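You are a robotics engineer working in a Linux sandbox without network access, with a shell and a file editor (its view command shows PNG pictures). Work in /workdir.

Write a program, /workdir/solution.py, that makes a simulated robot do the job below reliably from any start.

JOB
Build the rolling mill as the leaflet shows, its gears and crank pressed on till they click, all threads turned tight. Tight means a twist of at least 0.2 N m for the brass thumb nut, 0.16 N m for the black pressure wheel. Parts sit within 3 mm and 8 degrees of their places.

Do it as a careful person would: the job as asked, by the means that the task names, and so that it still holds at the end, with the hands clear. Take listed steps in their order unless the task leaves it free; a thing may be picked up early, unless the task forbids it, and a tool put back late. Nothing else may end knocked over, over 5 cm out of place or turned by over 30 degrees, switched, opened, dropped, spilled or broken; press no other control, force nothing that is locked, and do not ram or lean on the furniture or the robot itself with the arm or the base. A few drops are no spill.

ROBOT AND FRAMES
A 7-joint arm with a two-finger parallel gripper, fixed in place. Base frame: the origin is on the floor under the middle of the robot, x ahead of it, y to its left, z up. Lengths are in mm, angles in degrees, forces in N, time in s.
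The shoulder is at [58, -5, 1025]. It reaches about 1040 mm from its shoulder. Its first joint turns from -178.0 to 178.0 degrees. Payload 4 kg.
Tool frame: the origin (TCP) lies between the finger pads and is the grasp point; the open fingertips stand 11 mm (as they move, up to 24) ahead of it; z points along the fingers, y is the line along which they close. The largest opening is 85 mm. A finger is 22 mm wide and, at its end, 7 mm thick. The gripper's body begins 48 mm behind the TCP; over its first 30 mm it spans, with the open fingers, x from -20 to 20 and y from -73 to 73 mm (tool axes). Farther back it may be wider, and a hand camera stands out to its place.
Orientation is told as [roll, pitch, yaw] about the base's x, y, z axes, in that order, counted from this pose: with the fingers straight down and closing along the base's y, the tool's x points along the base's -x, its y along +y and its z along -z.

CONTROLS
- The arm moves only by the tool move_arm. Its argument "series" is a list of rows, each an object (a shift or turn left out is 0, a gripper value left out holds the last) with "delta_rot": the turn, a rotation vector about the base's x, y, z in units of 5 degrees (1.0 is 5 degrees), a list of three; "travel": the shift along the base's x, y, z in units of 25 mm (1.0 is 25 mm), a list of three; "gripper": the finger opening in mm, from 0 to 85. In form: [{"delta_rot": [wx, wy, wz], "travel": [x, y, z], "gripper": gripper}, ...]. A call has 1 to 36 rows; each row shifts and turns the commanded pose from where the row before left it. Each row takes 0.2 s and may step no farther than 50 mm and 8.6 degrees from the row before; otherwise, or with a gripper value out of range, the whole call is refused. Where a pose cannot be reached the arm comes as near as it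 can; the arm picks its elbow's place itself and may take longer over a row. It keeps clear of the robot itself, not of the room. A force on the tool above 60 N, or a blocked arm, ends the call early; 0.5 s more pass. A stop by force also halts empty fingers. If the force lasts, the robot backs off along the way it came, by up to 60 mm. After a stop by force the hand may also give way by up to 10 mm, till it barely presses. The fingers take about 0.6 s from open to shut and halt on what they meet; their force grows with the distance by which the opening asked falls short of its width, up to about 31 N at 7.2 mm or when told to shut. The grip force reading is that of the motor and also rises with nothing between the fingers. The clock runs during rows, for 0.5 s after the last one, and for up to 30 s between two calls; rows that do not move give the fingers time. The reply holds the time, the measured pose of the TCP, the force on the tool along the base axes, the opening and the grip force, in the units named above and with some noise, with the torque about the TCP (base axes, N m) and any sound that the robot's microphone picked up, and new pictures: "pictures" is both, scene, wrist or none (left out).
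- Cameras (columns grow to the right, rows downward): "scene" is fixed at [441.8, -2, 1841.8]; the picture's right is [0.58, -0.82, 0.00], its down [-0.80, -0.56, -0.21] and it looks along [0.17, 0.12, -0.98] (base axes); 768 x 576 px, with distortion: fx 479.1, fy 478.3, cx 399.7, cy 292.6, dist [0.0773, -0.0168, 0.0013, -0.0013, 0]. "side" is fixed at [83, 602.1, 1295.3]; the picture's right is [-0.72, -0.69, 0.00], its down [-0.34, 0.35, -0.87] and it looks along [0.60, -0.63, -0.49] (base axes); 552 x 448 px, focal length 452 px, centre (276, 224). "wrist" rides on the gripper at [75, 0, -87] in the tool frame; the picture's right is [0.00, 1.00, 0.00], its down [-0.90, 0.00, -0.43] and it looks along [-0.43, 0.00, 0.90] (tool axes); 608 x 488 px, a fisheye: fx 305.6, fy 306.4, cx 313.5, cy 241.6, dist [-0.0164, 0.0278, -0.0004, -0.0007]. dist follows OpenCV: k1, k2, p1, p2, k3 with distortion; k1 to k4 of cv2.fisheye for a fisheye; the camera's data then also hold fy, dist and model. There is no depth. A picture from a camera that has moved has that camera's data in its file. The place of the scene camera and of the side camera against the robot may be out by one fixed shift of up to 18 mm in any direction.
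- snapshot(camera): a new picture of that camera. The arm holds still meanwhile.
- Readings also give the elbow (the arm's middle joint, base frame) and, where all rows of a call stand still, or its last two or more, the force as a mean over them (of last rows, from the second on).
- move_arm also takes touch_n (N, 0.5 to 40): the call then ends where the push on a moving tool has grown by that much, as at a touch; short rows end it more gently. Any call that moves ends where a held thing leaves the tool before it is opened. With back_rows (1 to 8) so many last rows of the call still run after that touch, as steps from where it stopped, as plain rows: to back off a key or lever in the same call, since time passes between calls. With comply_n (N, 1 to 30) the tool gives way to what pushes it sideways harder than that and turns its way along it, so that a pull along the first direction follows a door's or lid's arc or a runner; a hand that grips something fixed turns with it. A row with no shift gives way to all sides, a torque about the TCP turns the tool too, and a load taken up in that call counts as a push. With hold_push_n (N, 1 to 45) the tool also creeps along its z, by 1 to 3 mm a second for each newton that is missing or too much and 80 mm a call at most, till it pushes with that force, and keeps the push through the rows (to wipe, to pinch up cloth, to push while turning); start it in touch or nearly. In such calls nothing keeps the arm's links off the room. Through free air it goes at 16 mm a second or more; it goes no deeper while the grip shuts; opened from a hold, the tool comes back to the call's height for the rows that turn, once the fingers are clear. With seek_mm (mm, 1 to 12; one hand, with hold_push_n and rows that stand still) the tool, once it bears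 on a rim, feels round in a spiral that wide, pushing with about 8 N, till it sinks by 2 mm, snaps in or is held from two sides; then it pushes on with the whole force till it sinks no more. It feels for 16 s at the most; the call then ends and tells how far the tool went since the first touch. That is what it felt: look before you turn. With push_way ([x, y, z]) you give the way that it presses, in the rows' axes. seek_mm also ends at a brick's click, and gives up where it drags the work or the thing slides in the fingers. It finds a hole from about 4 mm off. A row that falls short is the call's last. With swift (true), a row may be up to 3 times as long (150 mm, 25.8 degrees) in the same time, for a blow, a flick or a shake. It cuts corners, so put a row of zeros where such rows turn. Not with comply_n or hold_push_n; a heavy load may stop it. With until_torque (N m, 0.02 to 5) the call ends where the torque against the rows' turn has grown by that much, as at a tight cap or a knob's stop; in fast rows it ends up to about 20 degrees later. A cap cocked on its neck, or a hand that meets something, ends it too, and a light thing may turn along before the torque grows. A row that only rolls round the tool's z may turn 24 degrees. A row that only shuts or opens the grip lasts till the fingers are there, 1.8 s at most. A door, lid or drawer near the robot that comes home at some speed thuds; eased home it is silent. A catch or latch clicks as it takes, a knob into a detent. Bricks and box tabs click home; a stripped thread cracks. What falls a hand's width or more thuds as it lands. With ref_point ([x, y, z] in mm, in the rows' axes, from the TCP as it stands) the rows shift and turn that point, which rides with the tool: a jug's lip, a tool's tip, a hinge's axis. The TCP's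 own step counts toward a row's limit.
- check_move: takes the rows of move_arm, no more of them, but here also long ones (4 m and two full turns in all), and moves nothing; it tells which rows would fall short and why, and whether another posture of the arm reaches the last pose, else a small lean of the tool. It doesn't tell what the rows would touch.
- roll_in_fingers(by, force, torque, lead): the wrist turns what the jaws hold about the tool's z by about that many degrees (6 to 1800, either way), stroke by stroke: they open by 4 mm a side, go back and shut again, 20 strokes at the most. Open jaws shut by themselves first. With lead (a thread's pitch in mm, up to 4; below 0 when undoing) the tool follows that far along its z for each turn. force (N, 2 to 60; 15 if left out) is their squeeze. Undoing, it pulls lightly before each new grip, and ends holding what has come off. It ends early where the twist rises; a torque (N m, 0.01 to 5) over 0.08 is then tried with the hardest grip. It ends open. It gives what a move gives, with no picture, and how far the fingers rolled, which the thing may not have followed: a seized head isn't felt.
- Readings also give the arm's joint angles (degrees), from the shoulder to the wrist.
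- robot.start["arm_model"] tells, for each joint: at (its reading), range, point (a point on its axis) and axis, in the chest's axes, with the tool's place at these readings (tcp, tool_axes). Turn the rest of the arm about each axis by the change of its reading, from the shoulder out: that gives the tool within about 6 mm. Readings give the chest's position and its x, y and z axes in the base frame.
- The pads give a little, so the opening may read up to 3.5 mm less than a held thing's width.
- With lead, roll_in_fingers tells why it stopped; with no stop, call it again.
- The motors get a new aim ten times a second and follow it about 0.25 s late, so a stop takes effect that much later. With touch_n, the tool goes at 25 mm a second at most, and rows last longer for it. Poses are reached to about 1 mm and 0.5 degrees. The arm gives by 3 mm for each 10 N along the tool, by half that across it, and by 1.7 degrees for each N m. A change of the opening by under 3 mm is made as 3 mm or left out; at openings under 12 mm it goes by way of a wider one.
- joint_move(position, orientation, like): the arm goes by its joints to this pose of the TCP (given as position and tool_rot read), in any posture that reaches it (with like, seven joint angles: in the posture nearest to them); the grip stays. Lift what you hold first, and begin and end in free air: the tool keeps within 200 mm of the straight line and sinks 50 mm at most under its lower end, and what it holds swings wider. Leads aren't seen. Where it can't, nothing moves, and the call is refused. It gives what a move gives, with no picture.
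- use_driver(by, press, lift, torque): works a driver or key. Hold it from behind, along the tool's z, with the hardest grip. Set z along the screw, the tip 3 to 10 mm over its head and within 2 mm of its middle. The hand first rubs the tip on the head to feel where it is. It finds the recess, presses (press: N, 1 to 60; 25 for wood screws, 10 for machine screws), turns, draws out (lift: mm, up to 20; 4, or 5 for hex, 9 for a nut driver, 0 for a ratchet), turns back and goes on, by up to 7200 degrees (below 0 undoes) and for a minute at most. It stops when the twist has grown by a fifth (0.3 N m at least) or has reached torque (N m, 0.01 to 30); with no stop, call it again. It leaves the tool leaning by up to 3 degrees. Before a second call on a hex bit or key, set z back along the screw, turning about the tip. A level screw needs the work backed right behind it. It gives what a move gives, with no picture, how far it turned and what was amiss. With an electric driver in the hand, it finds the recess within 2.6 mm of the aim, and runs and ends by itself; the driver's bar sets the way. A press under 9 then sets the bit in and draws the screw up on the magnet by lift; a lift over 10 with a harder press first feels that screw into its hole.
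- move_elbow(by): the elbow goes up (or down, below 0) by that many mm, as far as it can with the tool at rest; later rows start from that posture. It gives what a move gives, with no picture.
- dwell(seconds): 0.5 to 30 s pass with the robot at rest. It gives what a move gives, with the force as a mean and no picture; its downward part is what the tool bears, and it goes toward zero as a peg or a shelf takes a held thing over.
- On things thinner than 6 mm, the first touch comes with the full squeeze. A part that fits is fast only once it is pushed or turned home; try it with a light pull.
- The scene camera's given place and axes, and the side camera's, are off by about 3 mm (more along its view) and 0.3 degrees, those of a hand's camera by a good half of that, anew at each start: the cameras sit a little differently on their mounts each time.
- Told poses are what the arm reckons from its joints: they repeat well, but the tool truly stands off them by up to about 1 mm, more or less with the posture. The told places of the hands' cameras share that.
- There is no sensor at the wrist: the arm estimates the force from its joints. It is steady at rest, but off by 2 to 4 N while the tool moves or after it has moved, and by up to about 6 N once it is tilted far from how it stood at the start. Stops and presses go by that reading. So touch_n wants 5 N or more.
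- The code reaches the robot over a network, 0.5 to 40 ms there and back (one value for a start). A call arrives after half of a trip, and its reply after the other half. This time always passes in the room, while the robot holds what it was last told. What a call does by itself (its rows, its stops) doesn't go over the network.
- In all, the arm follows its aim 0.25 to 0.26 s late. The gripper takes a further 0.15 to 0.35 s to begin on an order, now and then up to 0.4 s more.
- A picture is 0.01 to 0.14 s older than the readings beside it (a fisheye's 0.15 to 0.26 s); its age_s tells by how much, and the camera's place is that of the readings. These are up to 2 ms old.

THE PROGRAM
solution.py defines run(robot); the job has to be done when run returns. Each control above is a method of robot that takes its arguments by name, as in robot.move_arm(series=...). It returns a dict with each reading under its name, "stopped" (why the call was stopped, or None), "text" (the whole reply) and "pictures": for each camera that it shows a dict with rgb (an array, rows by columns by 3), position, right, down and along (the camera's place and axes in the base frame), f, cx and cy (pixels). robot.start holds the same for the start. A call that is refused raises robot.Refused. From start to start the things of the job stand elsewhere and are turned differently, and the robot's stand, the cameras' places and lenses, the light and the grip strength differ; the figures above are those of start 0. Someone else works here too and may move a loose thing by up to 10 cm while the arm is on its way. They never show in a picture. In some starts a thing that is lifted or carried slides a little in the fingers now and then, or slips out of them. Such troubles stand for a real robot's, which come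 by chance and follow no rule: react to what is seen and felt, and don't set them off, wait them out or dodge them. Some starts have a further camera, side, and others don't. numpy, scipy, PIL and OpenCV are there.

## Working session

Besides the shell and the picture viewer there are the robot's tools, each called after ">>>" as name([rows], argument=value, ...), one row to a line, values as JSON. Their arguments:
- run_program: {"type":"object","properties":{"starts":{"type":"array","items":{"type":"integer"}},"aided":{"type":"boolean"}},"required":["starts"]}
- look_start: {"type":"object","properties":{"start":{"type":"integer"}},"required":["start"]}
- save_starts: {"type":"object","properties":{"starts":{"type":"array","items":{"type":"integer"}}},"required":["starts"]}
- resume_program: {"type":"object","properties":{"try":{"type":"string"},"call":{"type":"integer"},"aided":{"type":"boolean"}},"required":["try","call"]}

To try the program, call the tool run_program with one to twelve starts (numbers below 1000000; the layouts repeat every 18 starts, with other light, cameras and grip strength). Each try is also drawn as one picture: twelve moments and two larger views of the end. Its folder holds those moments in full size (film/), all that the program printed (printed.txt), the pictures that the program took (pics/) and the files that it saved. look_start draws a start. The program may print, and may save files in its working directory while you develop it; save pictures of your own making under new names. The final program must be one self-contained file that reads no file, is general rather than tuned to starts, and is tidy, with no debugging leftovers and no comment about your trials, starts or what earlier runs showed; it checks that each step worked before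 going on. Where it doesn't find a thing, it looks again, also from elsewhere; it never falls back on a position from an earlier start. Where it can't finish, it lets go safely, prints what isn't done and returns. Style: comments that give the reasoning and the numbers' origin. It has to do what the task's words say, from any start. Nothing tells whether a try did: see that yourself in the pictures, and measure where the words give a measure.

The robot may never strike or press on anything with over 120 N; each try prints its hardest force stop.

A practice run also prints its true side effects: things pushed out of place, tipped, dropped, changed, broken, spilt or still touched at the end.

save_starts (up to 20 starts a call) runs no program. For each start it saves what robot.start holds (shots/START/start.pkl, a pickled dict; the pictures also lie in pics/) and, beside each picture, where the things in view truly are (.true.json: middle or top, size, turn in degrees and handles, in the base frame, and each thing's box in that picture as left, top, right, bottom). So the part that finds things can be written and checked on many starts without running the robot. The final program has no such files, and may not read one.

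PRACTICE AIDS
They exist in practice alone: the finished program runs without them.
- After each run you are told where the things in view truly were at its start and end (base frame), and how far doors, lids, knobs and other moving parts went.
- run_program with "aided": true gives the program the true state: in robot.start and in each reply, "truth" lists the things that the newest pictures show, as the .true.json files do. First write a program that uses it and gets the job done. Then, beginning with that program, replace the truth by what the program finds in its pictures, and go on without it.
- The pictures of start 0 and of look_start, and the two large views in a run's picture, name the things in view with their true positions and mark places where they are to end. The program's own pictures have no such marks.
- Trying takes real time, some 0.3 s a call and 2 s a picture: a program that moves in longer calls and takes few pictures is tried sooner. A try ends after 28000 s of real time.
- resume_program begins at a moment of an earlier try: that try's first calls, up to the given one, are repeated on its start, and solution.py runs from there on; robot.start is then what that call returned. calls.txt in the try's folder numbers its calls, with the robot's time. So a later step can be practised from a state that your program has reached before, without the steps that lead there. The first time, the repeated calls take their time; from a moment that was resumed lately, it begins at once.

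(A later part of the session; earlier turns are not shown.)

View /workdir/pics/a.png

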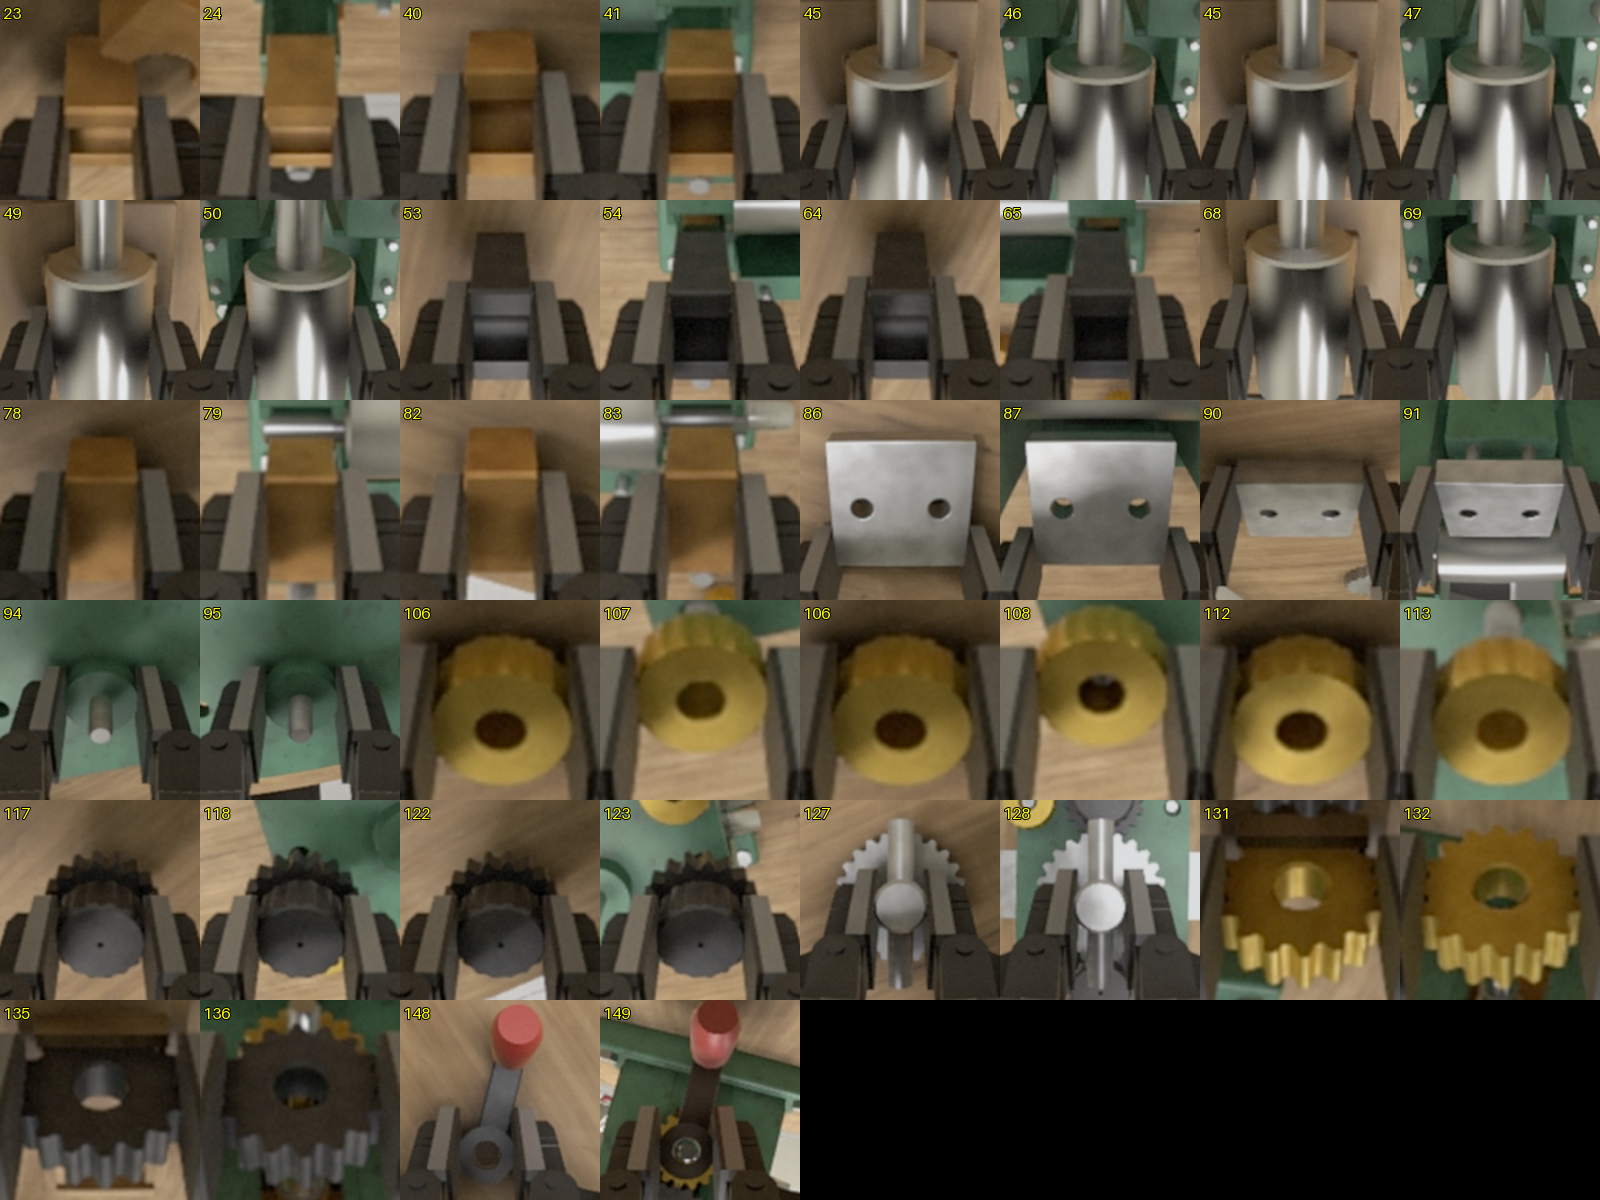

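```bash
cd /workdir; wc -l src/*.py; cat src/00_head.py src/10_geom.py src/20_shapes.py
```

```text
   11 src/00_head.py
  185 src/10_geom.py
   37 src/20_shapes.py
  114 src/25_parts.py
  210 src/30_view.py
  187 src/40_arm.py
  327 src/50_bench.py
  251 src/60_plan.py
   36 src/65_steps.py
  428 src/70_builder.py
 1786 total
"""Builds the rolling mill of the leaflet."""
import collections
import copy
import functools
import itertools
import re

import cv2
import numpy as np
from scipy import ndimage
from scipy.spatial.transform import Rotation

# ---------------------------------------------------------------- geometry
# A pose is a 4 x 4 matrix; lengths are in mm and angles in degrees.

X, Y, Z = np.eye(3)
inv = np.linalg.inv


def norm(v):
    return np.linalg.norm(v, axis=-1)


def unit(v):
    v = np.asarray(v, float)
    return v / (np.linalg.norm(v, axis=-1, keepdims=True) + 1e-12)


def wrap(angle, period=360.0):
    return (angle + period / 2) % period - period / 2


def shift(*v):
    pose = np.eye(4)
    pose[:3, 3] = np.ravel(v)
    return pose


def turn(axis, angle=1.0):
    pose = np.eye(4)
    pose[:3, :3] = cv2.Rodrigues(np.radians(angle) * np.asarray(axis, float))[0]
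    return pose


def apply(pose, points):
    return np.asarray(points, float) @ pose[:3, :3].T + pose[:3, 3]


def at(pose, point):
    """The same orientation at another place."""
    pose = pose.copy()
    pose[:3, 3] = point
    return pose


def turn_between(a, b):
    """The rotation vector (base axes) that takes pose a's axes to pose b's."""
    return Rotation.from_matrix(b[:3, :3] @ a[:3, :3].T).as_rotvec(degrees=True)


def heading(v):
    return np.degrees(np.arctan2(v[1], v[0]))


def angle_between(a, b):
    return np.degrees(np.arccos(np.clip(unit(a) @ unit(b), -1, 1)))


def nudge(pose, x):
    """The pose shifted by x[:3] and turned about its origin by x[3:], in the outer axes."""
    return at(turn(x[3:6]) @ pose, pose[:3, 3] + x[:3])


def between(a, b, part):
    return nudge(a, part * np.r_[b[:3, 3] - a[:3, 3], turn_between(a, b)])


def spaced(lo, hi, step):
    count = max(1, int(round(abs(hi - lo) / step)))
    return lo + (hi - lo) * (np.arange(count) + 0.5) / count


class Box:
    """An axis-parallel box given by its three ranges; a number h stands for (-h, h)."""

    def __init__(self, *ranges):
        self.lo, self.hi = np.array([sorted(r) if np.ndim(r) else (-r, r) for r in ranges], float).T

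    def distance(self, points):
        q = np.abs(points - (self.lo + self.hi) / 2) - (self.hi - self.lo) / 2
        return np.maximum(np.maximum(q[..., 0], q[..., 1]), q[..., 2])

    def edges(self, step):
        """Rows of a point on an edge and the edge's direction there."""
        rows = []
        for i, j, k in ((0, 1, 2), (1, 2, 0), (2, 0, 1)):
            along = spaced(self.lo[i], self.hi[i], step)
            for a, b in itertools.product((self.lo, self.hi), repeat=2):
                row = np.zeros((len(along), 6))
                row[:, i], row[:, j], row[:, k], row[:, 3 + i] = along, a[j], b[k], 1
                rows.append(row)
        return rows

    def outline(self, eye, step):
        return []


class Round:
    """A cylinder or cone about a line through centre, along a coordinate axis from lo to hi."""

    def __init__(self, axis, lo, hi, radius, end_radius=None, centre=(0, 0, 0)):
        self.axis, self.centre, self.ends = axis, np.array(centre, float), (lo, hi)
        self.radii = (radius, radius if end_radius is None else end_radius)

    def distance(self, points):
        i = int(np.argmax(self.axis))
        q = points - self.centre
        h, r = q[..., i], np.hypot(q[..., i - 1], q[..., i - 2])
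        return np.maximum(np.maximum(self.ends[0] - h, h - self.ends[1]),
                          r - np.interp(h, self.ends, self.radii))

    def edges(self, step):
        rows = []
        a, b = np.roll(self.axis, 1), np.roll(self.axis, 2)
        for h, r in zip(self.ends, self.radii):
            t = spaced(0, 2 * np.pi, min(step / r, 0.5))[:, None]
            out = np.cos(t) * a + np.sin(t) * b
            rows.append(np.hstack([self.centre + h * self.axis + r * out, np.cross(self.axis, out)]))
        return rows

    def line(self, out, step):
        """The straight line on the mantle that lies in the direction out."""
        h = spaced(*self.ends, step)[:, None]
        way = unit(np.diff(self.ends) * self.axis + np.diff(self.radii) * out)
        points = self.centre + h * self.axis + np.interp(h, self.ends, self.radii) * out
        return np.hstack([points, np.broadcast_to(way, points.shape)])

    def outline(self, eye, step):
        q = eye - self.centre
        q = q - (q @ self.axis) * self.axis
        c = min(1.0, np.mean(self.radii) / (norm(q) + 1e-9))
        side = np.sqrt(1 - c * c) * np.cross(self.axis, unit(q))
        return [self.line(c * unit(q) + s * side, step) for s in (-1, 1)]


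class Shape:
    """A thing's form: the union of solids less the cuts."""

    def __init__(self, solids, cuts=(), step=1.5):
        self.solids, self.cuts, self.step = list(solids), list(cuts), step
        rows = [e for piece in self.solids + self.cuts for e in piece.edges(step)]
        rows += [cut.line(s * np.roll(cut.axis, 1), step)
                 for cut in self.cuts if isinstance(cut, Round) for s in (-1, 1)]
        rows = np.vstack(rows)
        # A true edge has neither none, half nor all of a small ring round it in the material.
        a = unit(np.cross(rows[:, 3:], np.eye(3)[np.argmin(np.abs(rows[:, 3:]), 1)]))
        b = np.cross(rows[:, 3:], a)
        filled = sum(self.distance(rows[:, :3] + 0.2 * (np.cos(t) * a + np.sin(t) * b)) < 0
                     for t in spaced(0, 2 * np.pi, np.pi / 4))
        self.edges = rows[filled % 4 != 0]
        self.points = self.edges[:, :3]
        self.hulls = [np.vstack(solid.edges(step))[:, :3] for solid in self.solids]
        self.lo, self.hi = self.points.min(0), self.points.max(0)
        self.middle = (self.lo + self.hi) / 2
        self.radius = norm(self.points - self.middle).max()

    def distance(self, points):
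        """Below 0 inside; outside, never more than the true distance."""
        d = np.minimum.reduce([solid.distance(points) for solid in self.solids])
        return np.maximum.reduce([d] + [-cut.distance(points) + 0.01 for cut in self.cuts])

    def core(self):
        """Points well inside the material."""
        points = np.array(list(itertools.product(*[spaced(a, b, 2.5) for a, b in zip(self.lo, self.hi)])))
        points = points[self.distance(points) < -2]
        return np.random.default_rng(0).permutation(points)[:300]

    def hides(self, points, eye):
        """Which of the points the shape hides from the eye (all in its own axes)."""
        way = unit(eye - points)
        end = np.minimum(norm(eye - points) - 25, norm(points - self.middle) + self.radius)
        gone = np.full(len(points), 0.8)
        hidden = np.zeros(len(points), bool)
        live = np.arange(len(points))
        while len(live):
            d = self.distance(points[live] + gone[live, None] * way[live])
            hidden[live] = d < -0.1
            gone[live] += np.maximum(d, 0.7 + 0.1 * gone[live])
            live = live[~hidden[live] & (gone[live] < end[live])]
        return hidden

    def seen_edges(self, eye):
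        rows = np.vstack([self.edges] + [e for s in self.solids for e in s.outline(eye, self.step)])
        rows = rows[self.distance(rows[:, :3]) > -0.1]
        return rows[~self.hides(rows[:, :3], eye)]


# ---------------------------------------------------------------- the hand

def tip_reach(opening):
    """How far the fingertips stand ahead of the TCP: they swing on links 57.5 mm long."""
    return np.sqrt(57.5 ** 2 - (opening / 2 - 5.7) ** 2) - 33


def pads(opening):
    tip = tip_reach(opening)
    return [Box(11, (s * opening / 2, s * (opening / 2 + 7)), (tip - 37.5, tip)) for s in (-1, 1)]


HANDS = {}


def hand_shape(opening, margin=0.0):
    """The gripper, wrist and camera in tool axes, from the data sheet and side views."""
    key = round(opening), margin
    if key not in HANDS:
        half, tip = key[0] / 2, tip_reach(key[0])
        boxes = pads(key[0])
        for s in (-1, 1):
            boxes += [Box(8, (s * half, s * (half + 12)), (tip - 38, tip - 4)),
                      Box(13.5, (s * (half + 1), s * (half + 18)), (tip - 45, tip - 31)),
                      Box(19.5, (s * (half + 1), s * (half + 32)), (tip - 58, tip - 38)),
                      Box(19.5, (0, s * (half / 2 + 52)), (-72, min(tip - 58, -47)))]
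        boxes += [Box(20, 73, (-95, -62)), Box(31, 42, (-100, -66)),
                  Box((62, 100), 15, (-118, -82)), Box((-62, -30), 20, (-125, -85)),
                  Box((30, 85), 46, (-172, -140))]
        for box in boxes:
            box.lo, box.hi = box.lo - margin, box.hi + margin
        HANDS[key] = Shape(boxes + [Round(Z, -350, -92, 40)], step=5)
        HANDS[key].corners = np.array([corner for box in boxes
                                       for corner in itertools.product(*zip(box.lo, box.hi))])
    return HANDS[key]
```

```bash
cd /workdir; cat src/25_parts.py
```

```text
# ---------------------------------------------------------------- the kit
# Sizes are measured in the hand camera's pictures. The mill's axes: x runs along the rollers
# toward the crank, y from the front to the back, z up from the table top.

SIDES = (-1, 1)
SLOT, STUD, PEG = 42.0, 35.0, 45.0      # the slots' x, the studs' y, the table pegs' y
SILL, PEDESTAL, TOP = 33.8, 60.8, 112.0


def frame_shape():
    solids, cuts = [Box(65.5, 61.6, (1, 16.2))], []
    for s in SIDES:
        column = (s * 31.4, s * 52.6)
        solids += [Box(column, 43.6, (16.2, TOP)), Box(23.7, (s * 38.4, s * 51.6), (16.2, PEDESTAL)),
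                   Round(Z, TOP, 124.7, 3.05, centre=(s * SLOT, -s * STUD, 0)),
                   Round(Z, TOP, 136.7, 3.7, centre=(s * SLOT, s * STUD, 0))]
        solids += [Round(Z, PEDESTAL, 71.3, 2.3, centre=(t * 12, s * PEG, 0)) for t in SIDES]
        cuts += [Box((s * 33.7, s * 50.3), 15.1, (SILL, TOP)), Box(column, 11.45, (SILL, TOP))]
    return Shape(solids, cuts, step=2)


def block_shape(height, *notches):
    return Shape([Box(7.5, 14.4, (0, height))],
                 [Round(X, -7.5, 7.5, 7.2, centre=(0, 0, z)) for z in notches])


def roller_shape(*more):
    return Shape([Round(X, -29.3, 29.3, 17), Round(X, -54, -29.3, 6.8), Round(X, 29.3, 55, 6.8),
                  Round(X, 55, 68, 5.2), *more])


class Kind:
    """A sort of thing: its form and colour, how many the kit has and how it may lie.

    The first of its rests is the way it is laid out, in its wooden stand if it has one; the
    others, turned by the given falls, are how it can come to lie once it has tipped over.
    """

    sharpness = 0.75    # the usual share of matched edges in a near picture

    def __init__(self, name, count, colour, shape, axis=None, half_turn=False, stand=None, falls=()):
        self.name, self.count, self.colour, self.shape = name, count, colour, shape
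        self.axis, self.stand = axis, stand
        self.family = {RED: BLACK, STEEL: BLACK, BRASS: BRONZE}.get(colour, colour)     # colours that blend
        self.twins = [np.eye(4)] + [turn(Z, 180)] * half_turn
        self.rests = [shift(0, 0, -stand.lo[2] if stand else 0)]
        for fall in falls:
            self.rests.append(shift(0, 0, -apply(fall, shape.points)[:, 2].min()) @ fall)

    def turned(self, a, b):
        """The angle between two of its poses, leaving out the turns that make no difference."""
        if self.axis is None:
            return min(norm(turn_between(a @ twin, b)) for twin in self.twins)
        return min(angle_between((a @ twin)[:3, :3] @ self.axis, b[:3, :3] @ self.axis) for twin in self.twins)

    def yaws(self, rest, step):
        """The turns about the vertical under which it looks different."""
        if self.axis is not None and abs(rest[2, :3] @ self.axis) > 0.99:
            return [0.0]
        return np.arange(0, 180 if len(self.twins) > 1 and abs(rest[2, 2]) > 0.99 else 360, step)


FRAME = frame_shape()
FITTINGS = Shape([solid for solid in FRAME.solids if isinstance(solid, Round)]      # the frame's bare steel
                 + [Round(Z, 16, 21, 6, centre=(s * 55.4, t * 53, 0)) for s in SIDES for t in SIDES])
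GREEN, RED, BLACK, STEEL, BRASS, BRONZE, GLARE, WOOD, OTHER = range(9)
AS_IS, ON_FACE, ON_END, OVER = np.eye(4), turn(Y, 90), turn(X, 90), turn(X, 180)
GEAR = Shape([Round(X, -6.1, 6.1, 17.2)], [Round(X, -6.1, 6.1, 5.5)])
POCKET = Shape([Box(26, 20, (-22.2, -17)), Box(11, 15, (-17, -10))], step=4)
CRADLE = Shape([Box(46, 36, (-22, -17))] + [Box((s * 17, s * 27), 20, (-17, -12)) for s in SIDES], step=4)

LOWER = Kind("lower bearing", 2, BRONZE, block_shape(20, 20), None, True, falls=(ON_FACE, ON_END, OVER))
UPPER = Kind("upper bearing", 2, BRONZE, block_shape(20, 0), None, True, falls=(ON_FACE, ON_END, OVER))
SPACER = Kind("spacer", 2, BLACK, block_shape(35, 0, 35), None, True, falls=(ON_FACE, ON_END))
LONG = Kind("long roller", 1, STEEL, roller_shape(Round(X, 68, 85.5, 3.8)), X, stand=CRADLE, falls=(AS_IS,))
SHORT = Kind("short roller", 1, STEEL, roller_shape(), X, stand=CRADLE, falls=(AS_IS,))
TABLE = Kind("steel table", 2, STEEL, Shape(
    [Box(22, 21.9, (0, 10))], [Round(Z, 0, 10, 3.3, centre=(s * 12, 0, 0)) for s in SIDES]), None, True)
PLATE = Kind("top plate", 1, GREEN, Shape(
    [Box(53, 44, (0, 9)), Round(Z, 9, 18.8, 13), Round(Z, 18.8, 36, 3.2)],
    [Round(Z, 0, 9, 4.1, centre=(s * SLOT, t * STUD, 0)) for s in SIDES for t in (-1, 0, 1)]), None, True)
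NUT = Kind("thumb nut", 2, BRASS, Shape([Round(Z, 5, 16, 12.2), Round(Z, 0, 5, 7.3)], [Round(Z, 0, 16, 4)]), Z,
           falls=(ON_FACE, turn(Y, 45), OVER))
WHEEL = Kind("pressure wheel", 2, BLACK, Shape(
    [Round(Z, 0, 12, 3.7), Round(Z, 12, 22.5, 7.6), Round(Z, 22.5, 30, 17.9), Round(Z, 30, 44.4, 12.8)]), Z,
    falls=(turn(Y, 108), turn(Y, 58), OVER))
TEE = Kind("centre gear", 1, STEEL, Shape(
    [Round(Z, 0, 8, 24), Round(Z, 8, 38.7, 8), Round(X, -26, 26, 3.4, centre=(0, 0, 31.6))]), None, True,
    falls=(turn(X, 118), turn(X, 118) @ turn(Z, 19), turn(X, 118) @ turn(Z, -19), OVER))
BLACK_GEAR = Kind("black gear", 1, BLACK, GEAR, X, True, stand=POCKET, falls=(ON_FACE, AS_IS))
BRASS_GEAR = Kind("brass gear", 1, BRASS, GEAR, X, True, stand=POCKET, falls=(ON_FACE, AS_IS))
CRANK = Kind("crank", 1, RED, Shape(
    [Round(Z, 0, 15, 9.9), Box((0, 46), 6, (0, 4.6)), Round(Z, 4.6, 36, 7.8, centre=(39, 0, 0)),
     Round(Z, 36, 44, 7.8, 5.9, centre=(39, 0, 0))],
    [Round(Z, 0, 15, 4.6)]), falls=(turn(X, 90), turn(X, -90), turn(Y, 215)))
BLOCK = Kind("wooden block", 1, WOOD, Shape(
    [Box(55, 18, (0, 16))], [Round(Z, 3, 16, 4.2, centre=(s * 32, 0, 0)) for s in SIDES]), None, True)
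PATCH = Kind("patch of colour", 0, OTHER, Shape([Round(Z, -10, 15, 18)]))
# The models have no teeth, so from close by fewer of their edges match.
WHEEL.sharpness = TEE.sharpness = BLACK_GEAR.sharpness = BRASS_GEAR.sharpness = 0.4
PARTS = (LOWER, UPPER, SPACER, LONG, SHORT, TABLE, PLATE, NUT, WHEEL, TEE, BLACK_GEAR, BRASS_GEAR, CRANK)


class Thing:
    def __init__(self, kind, pose):
        self.kind, self.shape, self.pose = kind, kind.shape, pose
        self.loose = True           # not yet built in
        self.examined = False       # seen close by from several sides, as it now lies

    @property
    def middle(self):
        return apply(self.pose, self.shape.middle)
```

```bash
cd /workdir; cat src/30_view.py src/40_arm.py
```

```text
# ---------------------------------------------------------------- pictures

class View:
    """One picture with its camera. For the hand's camera also the tool's pose and opening."""

    def __init__(self, picture, tool=None, opening=None):
        self.rgb = np.ascontiguousarray(picture["rgb"])
        self.f = np.array([picture["f"], picture.get("fy", picture["f"])])
        self.centre = np.array([picture["cx"], picture["cy"]])
        self.dist = np.array(picture.get("dist", np.zeros(5)), float)
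        self.fisheye = picture.get("model") == "fisheye"
        self.told = shift(picture["position"])
        axes = np.array([picture["right"], picture["down"], picture["along"]]).T
        self.told[:3, :3] = Rotation.from_matrix(axes).as_matrix()
        self.pose, self.tool, self.opening = self.told, tool, opening
        # The root evens out light and shade, so that edges count alike in both.
        soft = cv2.GaussianBlur(self.rgb.astype(np.float32), (0, 0), 0.7)
        self.image = np.sqrt((soft + 6) / np.percentile(soft, 70)).astype(np.float32)

    @property
    def eye(self):
        return self.pose[:3, 3]

    def edge_maps(self):
        """For eight directions, how clearly an edge runs across each within a pixel (0 to 1)."""
        gx, gy = (cv2.Sobel(self.image, cv2.CV_32F, *order) / 8 for order in ((1, 0), (0, 1)))
        slope = np.array([norm(gx * np.cos(t) + gy * np.sin(t)) for t in np.arange(8) * np.pi / 8])
        clear = np.clip((slope - np.roll(slope, 4, 0) - 0.012) / 0.04, 0, 1).astype(np.float32)
        return np.array([cv2.GaussianBlur(cv2.dilate(m, np.ones((3, 3))), (0, 0), 0.7) for m in clear])

    def lens(self, q):
        """The pixels of points given in the camera's axes (OpenCV's two lens models)."""
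        x, y, z, k = q[..., 0], q[..., 1], q[..., 2], self.dist
        if self.fisheye:
            r = np.hypot(x, y) + 1e-9
            t = np.arctan2(r, z)
            t2 = t * t
            gain = t * (1 + t2 * (k[0] + t2 * (k[1] + t2 * (k[2] + t2 * k[3])))) / r
            u, v = x * gain, y * gain
        else:
            x, y = x / np.maximum(z, 1), y / np.maximum(z, 1)
            r2 = np.minimum(x * x + y * y, 1.5)
            gain = 1 + r2 * (k[0] + r2 * (k[1] + r2 * k[4]))
            u = x * gain + 2 * k[2] * x * y + k[3] * (r2 + 2 * x * x)
            v = y * gain + 2 * k[3] * x * y + k[2] * (r2 + 2 * y * y)
        return np.stack([u, v], -1) * self.f + self.centre

    def project(self, points):
        return self.lens(apply(inv(self.pose), points))

    def rays(self, pixels):
        matrix = np.array([[self.f[0], 0, self.centre[0]], [0, self.f[1], self.centre[1]], [0, 0, 1]])
        undo = cv2.fisheye.undistortPoints if self.fisheye else cv2.undistortPoints
        flat = undo(np.array(pixels, float).reshape(-1, 1, 2), matrix, self.dist)[:, 0]
        rays = unit(np.c_[flat, np.ones(len(flat))] @ self.pose[:3, :3].T)
        return rays.reshape(np.shape(pixels)[:-1] + (3,))

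    def on_level(self, pixels, z):
        rays = self.rays(pixels)
        return self.eye + rays * (z - self.eye[2]) / rays[..., 2:]

    def within(self, pixels, border=4):
        size = np.array(self.rgb.shape[1::-1])
        inside = ((pixels > border) & (pixels < size - 1 - border)).all(-1)
        # The fisheye's corners are black.
        return inside & (norm((pixels - self.centre) / self.f) < 1.1) if self.fisheye else inside

    def cover(self, shape, pose):
        """The mask of the pixels that a shape covers, its cuts included."""
        mask = np.zeros(self.rgb.shape[:2], np.uint8)
        for hull in shape.hulls:
            q = apply(inv(self.pose) @ pose, hull)
            q = q[q[:, 2] > 20]
            if len(q) > 2:
                corners = cv2.convexHull(np.round(self.lens(q) * 8).astype(np.int32))
                cv2.fillConvexPoly(mask, corners, 1, shift=3)
        return mask > 0

    def open_pixels(self):
        """The mask of the pixels that show the room rather than the hand or the lens's rim."""
        mask = self.within(np.indices(self.rgb.shape[:2])[::-1].transpose(1, 2, 0))
        return mask if self.tool is None else mask & ~self.cover(hand_shape(self.opening, 1.0), self.tool)

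    def marked(self, mask, points):
        """A mask's values where the points appear."""
        pixels = np.clip(np.round(self.project(points)).astype(int), 0, np.array(mask.shape[::-1]) - 1)
        return mask[pixels[..., 1], pixels[..., 0]]


def grow(mask, by):
    return cv2.dilate(mask.astype(np.uint8), np.ones((2 * by + 1, 2 * by + 1))) > 0


def sample(image, pixels):
    """The image's values at pixels of any array shape."""
    flat = np.asarray(pixels, np.float32).reshape(-1, 2)
    # OpenCV takes maps of under 32768 a side.
    grid = np.resize(flat, (len(flat) // 1024 + 1, 1024, 2))
    values = cv2.remap(image, grid, None, cv2.INTER_LINEAR, borderMode=cv2.BORDER_REPLICATE)
    return values.reshape((-1,) + image.shape[2:])[:len(flat)].reshape(pixels.shape[:-1] + image.shape[2:])


def visible_edges(view, shape, pose, others=()):
    """The edge rows (own axes) of a shape that neither it, the hand nor the others hide."""
    return in_sight(view, shape, pose, shape.seen_edges(apply(inv(pose), view.eye)), others)


def in_sight(view, shape, pose, rows, others):
    """Those of a shape's points that are in the picture and behind neither the hand nor the others."""
    rows = rows[view.within(view.project(apply(pose, rows[:, :3])))]
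    if view.tool is not None and not view.marked(view.open_pixels, apply(pose, rows[:, :3])).all():
        others = [(hand_shape(view.opening, 1.0), view.tool), *others]
    middle = apply(pose, shape.middle)
    for other, place in others:
        aside = norm(np.cross(apply(place, other.middle) - middle, unit(view.eye - middle)))
        if aside < shape.radius + other.radius:
            back = inv(place)
            rows = rows[~other.hides(apply(back @ pose, rows[:, :3]), apply(back, view.eye))]
    return rows


def edge_pixels(view, rows, local):
    """Pixels and pixel normals of edge rows, given the shape's pose in the camera's axes."""
    pixels = view.lens(apply(local, rows[:, :3]))
    way = unit(view.lens(apply(local, rows[:, :3] + 0.2 * rows[:, 3:])) - pixels)
    return pixels, way[:, ::-1] * [1, -1]


def nearest_edges(view, pixels, normals, reach):
    """How far along each normal the picture's edge lies (px), and how clear it is (0 to 1)."""
    steps = np.arange(-reach - 1.5, reach + 1.6, 0.5)
    line = pixels[:, None] + steps[:, None] * normals[:, None]
    side = (normals[:, ::-1] * [1, -1])[:, None]
    left, mid, right = (sample(view.image, line + s * side) for s in (-1, 0, 1))
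    profile = (left + mid + right) / 3
    # An edge that crosses the line aslant belongs to something else.
    slope = norm(profile[:, 2:] - profile[:, :-2])
    clear = slope - 0.5 * norm(left - right)[:, 1:-1]
    a, b, c = slope[:, :-2], slope[:, 1:-1], slope[:, 2:]
    # Wood grain and sensor noise stay under a slope of 0.015; a part's edges have 0.03 and more.
    strength = np.clip(clear[:, 1:-1] - 0.012, 0, None) * ((b >= a) & (b > c))
    best = np.argmax(np.sqrt(strength) * np.exp(-(steps[2:-2] / reach) ** 2), 1)
    pick = np.arange(len(best)), best
    offset = steps[2:-2][best] + 0.25 * (a - c)[pick] / np.minimum((a - 2 * b + c)[pick], -1e-6)
    return np.clip(offset, -reach - 1, reach + 1), np.minimum(strength[pick] / 0.03, 1)


def fit_edges(terms, spread, reaches=(4, 3, 2, 1.5, 1.5), start=None):
    """The parameters that lay model edges on the pictures' edges, and the share that then match.

    Each term is (view, edge rows, function from the parameters to the pose in the camera's axes).
    spread tells how far each parameter is expected to be from 0; one with 0 stays fixed.
    """
    spread = np.asarray(spread, float)
    free = np.flatnonzero(spread)
    x = np.zeros(len(spread)) if start is None else np.array(start, float)
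    terms = [term for term in terms if len(term[1]) >= 8]
    if not terms:
        return x, 0.0
    for reach in reaches:
        slopes, misses, weights = [], [], []
        for view, rows, local in terms:
            pixels, normals = edge_pixels(view, rows, local(x))
            miss, weight = nearest_edges(view, pixels, normals, reach)
            moved = [view.lens(apply(local(x + 0.01 * e), rows[:, :3])) for e in np.eye(len(x))[free]]
            slopes.append(((np.reshape(moved, (-1,) + pixels.shape) - pixels) * normals).sum(2).T / 0.01)
            misses.append(miss)
            weights.append(weight)
        slope, miss, weight = np.vstack(slopes), np.hstack(misses), np.hstack(weights)
        step, prior = np.zeros(len(free)), 1 / spread[free] ** 2
        for _ in range(5):
            w = weight / (1 + ((miss - slope @ step) / (0.35 * reach)) ** 2)
            step = np.linalg.solve(slope.T @ (w[:, None] * slope) + np.diag(prior),
                                   slope.T @ (w * miss) - prior * x[free])
        x[free] += step
    return x, float(np.mean(weight * (np.abs(miss - slope @ step) < 1)))


def fit_pose(views, shape, pose, spread, others=(), reaches=(4, 3, 2, 1.5, 1.5)):
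    """A shape's pose refined in the views (spread as for nudge), and the share of matched edges."""
    terms = [(view, visible_edges(view, shape, pose, others),
              lambda x, back=inv(view.pose): back @ nudge(pose, x)) for view in views]
    x, score = fit_edges(terms, spread, reaches)
    return nudge(pose, x), score


def search(view, shape, poses, reach, mask):
    """Each pose slid level by up to reach mm to where its edges in the mask match best, best first."""
    found = []
    for pose in poses:
        rows = shape.seen_edges(apply(inv(pose), view.eye))
        rows = rows[view.marked(mask, apply(pose, rows[:, :3]))]
        if len(rows) < 25:
            continue
        pixels, normals = edge_pixels(view, rows[::len(rows) // 200 + 1], inv(view.pose) @ pose)
        middle = apply(pose, shape.middle)
        most = int(reach * view.f[0] / norm(middle - view.eye)) + 1
        steps = np.arange(-most, most + 1, most // 14 + 1)
        way = np.round(np.arctan2(normals[:, 1], normals[:, 0]) * 8 / np.pi).astype(int) % 8
        column, row = np.round(pixels).astype(int).T[..., None, None]
        _, height, width = view.edge_maps.shape
        match = view.edge_maps[way[:, None, None], np.clip(row + steps[:, None], 0, height - 1),
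                               np.clip(column + steps, 0, width - 1)].mean(0)
        best = steps[list(np.unravel_index(match.argmax(), match.shape))][::-1]
        found.append((match.max(), shift(view.on_level(view.project(middle) + best, middle[2]) - middle) @ pose))
    return [pose for _, pose in sorted(found, key=lambda entry: -entry[0])]


# ---------------------------------------------------------------- the arm

FINGERS_DOWN = np.diag([-1.0, 1.0, -1.0, 1.0])


class Trouble(Exception):
    """A step did not go as it should."""


def lean_to(way):
    """The least turn that takes straight down to the given direction."""
    return turn(unit(np.cross(-Z, way)), angle_between(-Z, way))


class Arm:
    """The robot's controls in terms of poses, with a model of what the arm can reach."""

    def __init__(self, robot):
        self.robot = robot
        start, model = robot.start, robot.start["arm_model"]
        joints = np.array(model["point"])
        self.shoulder = np.array(start["chest position"]) + [joints[0][0], joints[0][1], joints[1][2]]
        self.upper, self.fore = norm(joints[3] - joints[1]), norm(joints[5] - joints[3])
        self.hand = norm(model["tcp"] - joints[5])
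        self.sounds = []
        self.read(start)
        self.mount = inv(self.pose) @ View(start["pictures"]["wrist"]).told     # the camera in tool axes
        self.aim, self.readings = self.pose.copy(), 1

    def read(self, reply):
        self.reply, self.opening = reply, reply["opening"]
        self.pose = shift(reply["position"])
        self.pose[:3, :3] = Rotation.from_euler("xyz", reply["tool_rot"], degrees=True).as_matrix()
        self.pose = self.pose @ FINGERS_DOWN
        self.force = np.array(reply.get("mean force", reply["wrist_force"]), float)
        self.sounds += re.findall("snap|click|thud|crack", reply["text"])
        return reply

    @property
    def place(self):
        return self.pose[:3, 3]

    def empty(self):
        """Whether the fingers have lost what they held; no part is gripped at under 12 mm."""
        return self.opening < 5 or "left the tool" in self.reply["text"]

    def posture(self, poses):
        """With the elbow up: the wrist's distance from the shoulder, its bend and its roll."""
        x, y, z, place = np.moveaxis(poses[..., :3, :], -1, 0)
        line = place - self.hand * z - self.shoulder
        span, side = norm(line), unit(np.cross(Z, line))
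        cosine = np.clip((self.upper ** 2 + span ** 2 - self.fore ** 2) / (2 * self.upper * span), -1, 1)[..., None]
        fore = unit(line - self.upper * unit(cosine * line + np.sqrt(1 - cosine ** 2) * np.cross(line, side)))
        # Where the fingers point above the forearm's line, the wrist bends the other way.
        way = np.sign((np.cross(fore, z) * side).sum(-1))
        bend = way * np.degrees(np.arccos(np.clip((fore * z).sum(-1), -1, 1)))
        return span, bend, np.degrees(np.arctan2((fore * y).sum(-1), (fore * x).sum(-1)))

    def strain(self, poses):
        """0 for a comfortable pose, rising toward the joints' ends, infinite beyond them.

        Past 130 degrees of roll the arm swings its elbow out sideways, and a wrist that is
        nearly straight has to spin fast, so both are avoided.
        """
        span, bend, roll = self.posture(poses)
        slack = self.upper + self.fore - span
        strain = sum(np.maximum(0, excess) for excess in (
            (25 - slack) / 10, (bend - 100) / 10, (abs(roll) - 115) / 8, (330 - span) / 30))
        return np.where((slack < 4) | (span < 270) | (bend < 12) | (bend > 113) | (abs(roll) > 140), np.inf, strain)

    def facing(self, point):
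        return heading(np.asarray(point)[:2] - self.shoulder[:2])

    def stance(self, point, lean=0.0, spin=0.0):
        """A tool pose: the fingers lean away from the robot; at spin 0 the camera is beyond them."""
        return (shift(point) @ turn(Z, self.facing(point)) @ turn(Y, -lean)
                @ turn(Z, 180 + spin) @ FINGERS_DOWN)

    def spin(self, pose):
        """The tool's turn about its z, counted so that it has no jump within the wrist's range."""
        yaw = heading((inv(lean_to(pose[:3, 2])) @ pose)[:3, 0])
        wrist = self.facing(pose[:3, 3] - self.hand * pose[:3, 2])
        return wrist + wrap(yaw - wrist)

    def sweep(self, a, b):
        """Poses along the straight way from a to b that keep the wrist's roll off its stop."""
        spins = self.spin(a), self.spin(b)
        swing = abs(spins[1] - spins[0]) + angle_between(a[:3, 2], b[:3, 2])
        count = int(max(norm(b[:3, 3] - a[:3, 3]) / 44, swing / 8)) + 1
        poses = []
        for part in np.arange(1, count + 1) / count:
            mix = (1 - part) * a + part * b
            poses.append(shift(mix[:3, 3]) @ lean_to(mix[:3, 2])
                         @ turn(Z, 180 + np.interp(part, (0, 1), spins)) @ FINGERS_DOWN)
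        return poses

    def move(self, *poses, grip=None, pace=45.0, rest=0, picture=False, **options):
        """Goes through the poses in straight lines, pace mm a row. Returns why it stopped, or None."""
        rows, last = [], self.aim
        for pose in poses or [self.aim]:
            way, rot = pose[:3, 3] - last[:3, 3], turn_between(last, pose)
            if pose is not (poses or [pose])[-1] and norm(way) + norm(rot) < 0.5:
                continue
            count = int(max(norm(way) / pace, norm(rot) / 8.4)) + 1
            rows += [{"travel": (way / count / 25).tolist(), "delta_rot": (rot / count / 5).tolist()}
                     for _ in range(count)]
            last = pose
        rows += [{"travel": [0, 0, 0]} for _ in range(rest)]
        if grip is not None:
            rows[0]["gripper"] = float(np.clip(grip, 0, 85))
        moved = norm(last[:3, 3] - self.aim[:3, 3]) > 1.5
        while rows:
            series, rows = rows[:36], rows[36:]
            shown = {"pictures": "wrist"} if picture and not rows else {}
            reply = self.read(self.robot.move_arm(series=series, **shown, **options))
            stopped = reply["stopped"] or ("out of reach" if "out of reach" in reply["text"] else None)
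            if stopped or "hold_push_n" in options:
                self.lose_aim()
                return stopped
        # The tool lands about 0.3 mm off the commanded pose, which is not told: a running mean
        # of the readings since the last stop finds it.
        self.aim = last.copy()
        if moved and rest and not options:
            self.readings += 1
            self.aim = between(self.aim, self.pose, 1 / min(self.readings, 6))
        return None

    def lose_aim(self):
        self.aim, self.readings = self.pose.copy(), 0

    def go(self, *poses, **options):
        """A move through free air."""
        stopped = self.move(*poses, **options)
        if stopped:
            raise Trouble(f"a move ended early: {stopped}")

    def feel(self, pose):
        """Goes toward a pose till the tool touches something, and returns by how much it fell short.
        The force estimate jumps as the arm sets off, so a touch only counts when it repeats."""
        way, short = unit(pose[:3, 3] - self.place), np.inf
        while True:
            stopped = self.move(pose, touch_n=7, rest=2)
            before, short = short, (pose[:3, 3] - self.place) @ way
            if not stopped or "left the tool" in stopped or not 2 < short < before - 1.5:
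                return short
            self.move(shift(-4 * way) @ self.aim)

    def look(self, *poses, **options):
        """Moves, comes to rest and takes a picture with the hand's camera."""
        self.go(*poses, rest=3, picture=True, **options)
        view = View(self.reply["pictures"]["wrist"], self.pose, self.opening)
        view.pose = self.pose @ self.mount
        return view

    def within_reach(self, pose):
        """The pose with the fingers leaned outward as far as it takes to reach it."""
        axis = unit(np.cross(pose[:3, 3] - self.shoulder, Z))
        for lean in range(60):
            leaning = nudge(pose, np.r_[0, 0, 0, lean * axis])
            if self.posture(leaning)[0] < self.upper + self.fore - 4:
                break
        return leaning

    def roll(self, by, **options):
        """Turns what is between the fingers. Returns how far they rolled and why they stopped."""
        reply = self.read(self.robot.roll_in_fingers(by=by, **options))
        self.lose_aim()
        return reply["fingers rolled"], reply["stopped"] or ""

    def rise_and_untwist(self, height):
        """Goes straight up or down to a height and turns the wrist back toward mid-range."""
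        raised = at(self.aim, [*self.aim[:2, 3], height])
        roll = 0.8 * self.reply["joint angles"][6]
        self.go(*[raised @ turn(Z, roll * part) for part in np.linspace(0, 1, 5)])

    def unwind(self, point):
        """Takes up the posture that the model assumes, elbow up and wrist mid-range, at a point."""
        self.rise_and_untwist(point[2])
        pose = self.stance(point)
        self.go(*self.sweep(self.aim, pose))
        if abs(self.reply["joint angles"][2]) > 25:
            angles = Rotation.from_matrix((pose @ FINGERS_DOWN)[:3, :3]).as_euler("xyz", degrees=True)
            self.read(self.robot.joint_move(position=pose[:3, 3].tolist(), orientation=angles.tolist(),
                                            like=[float(self.facing(point)), 15, 0, 85, 0, 80, 0]))
            self.lose_aim()
```

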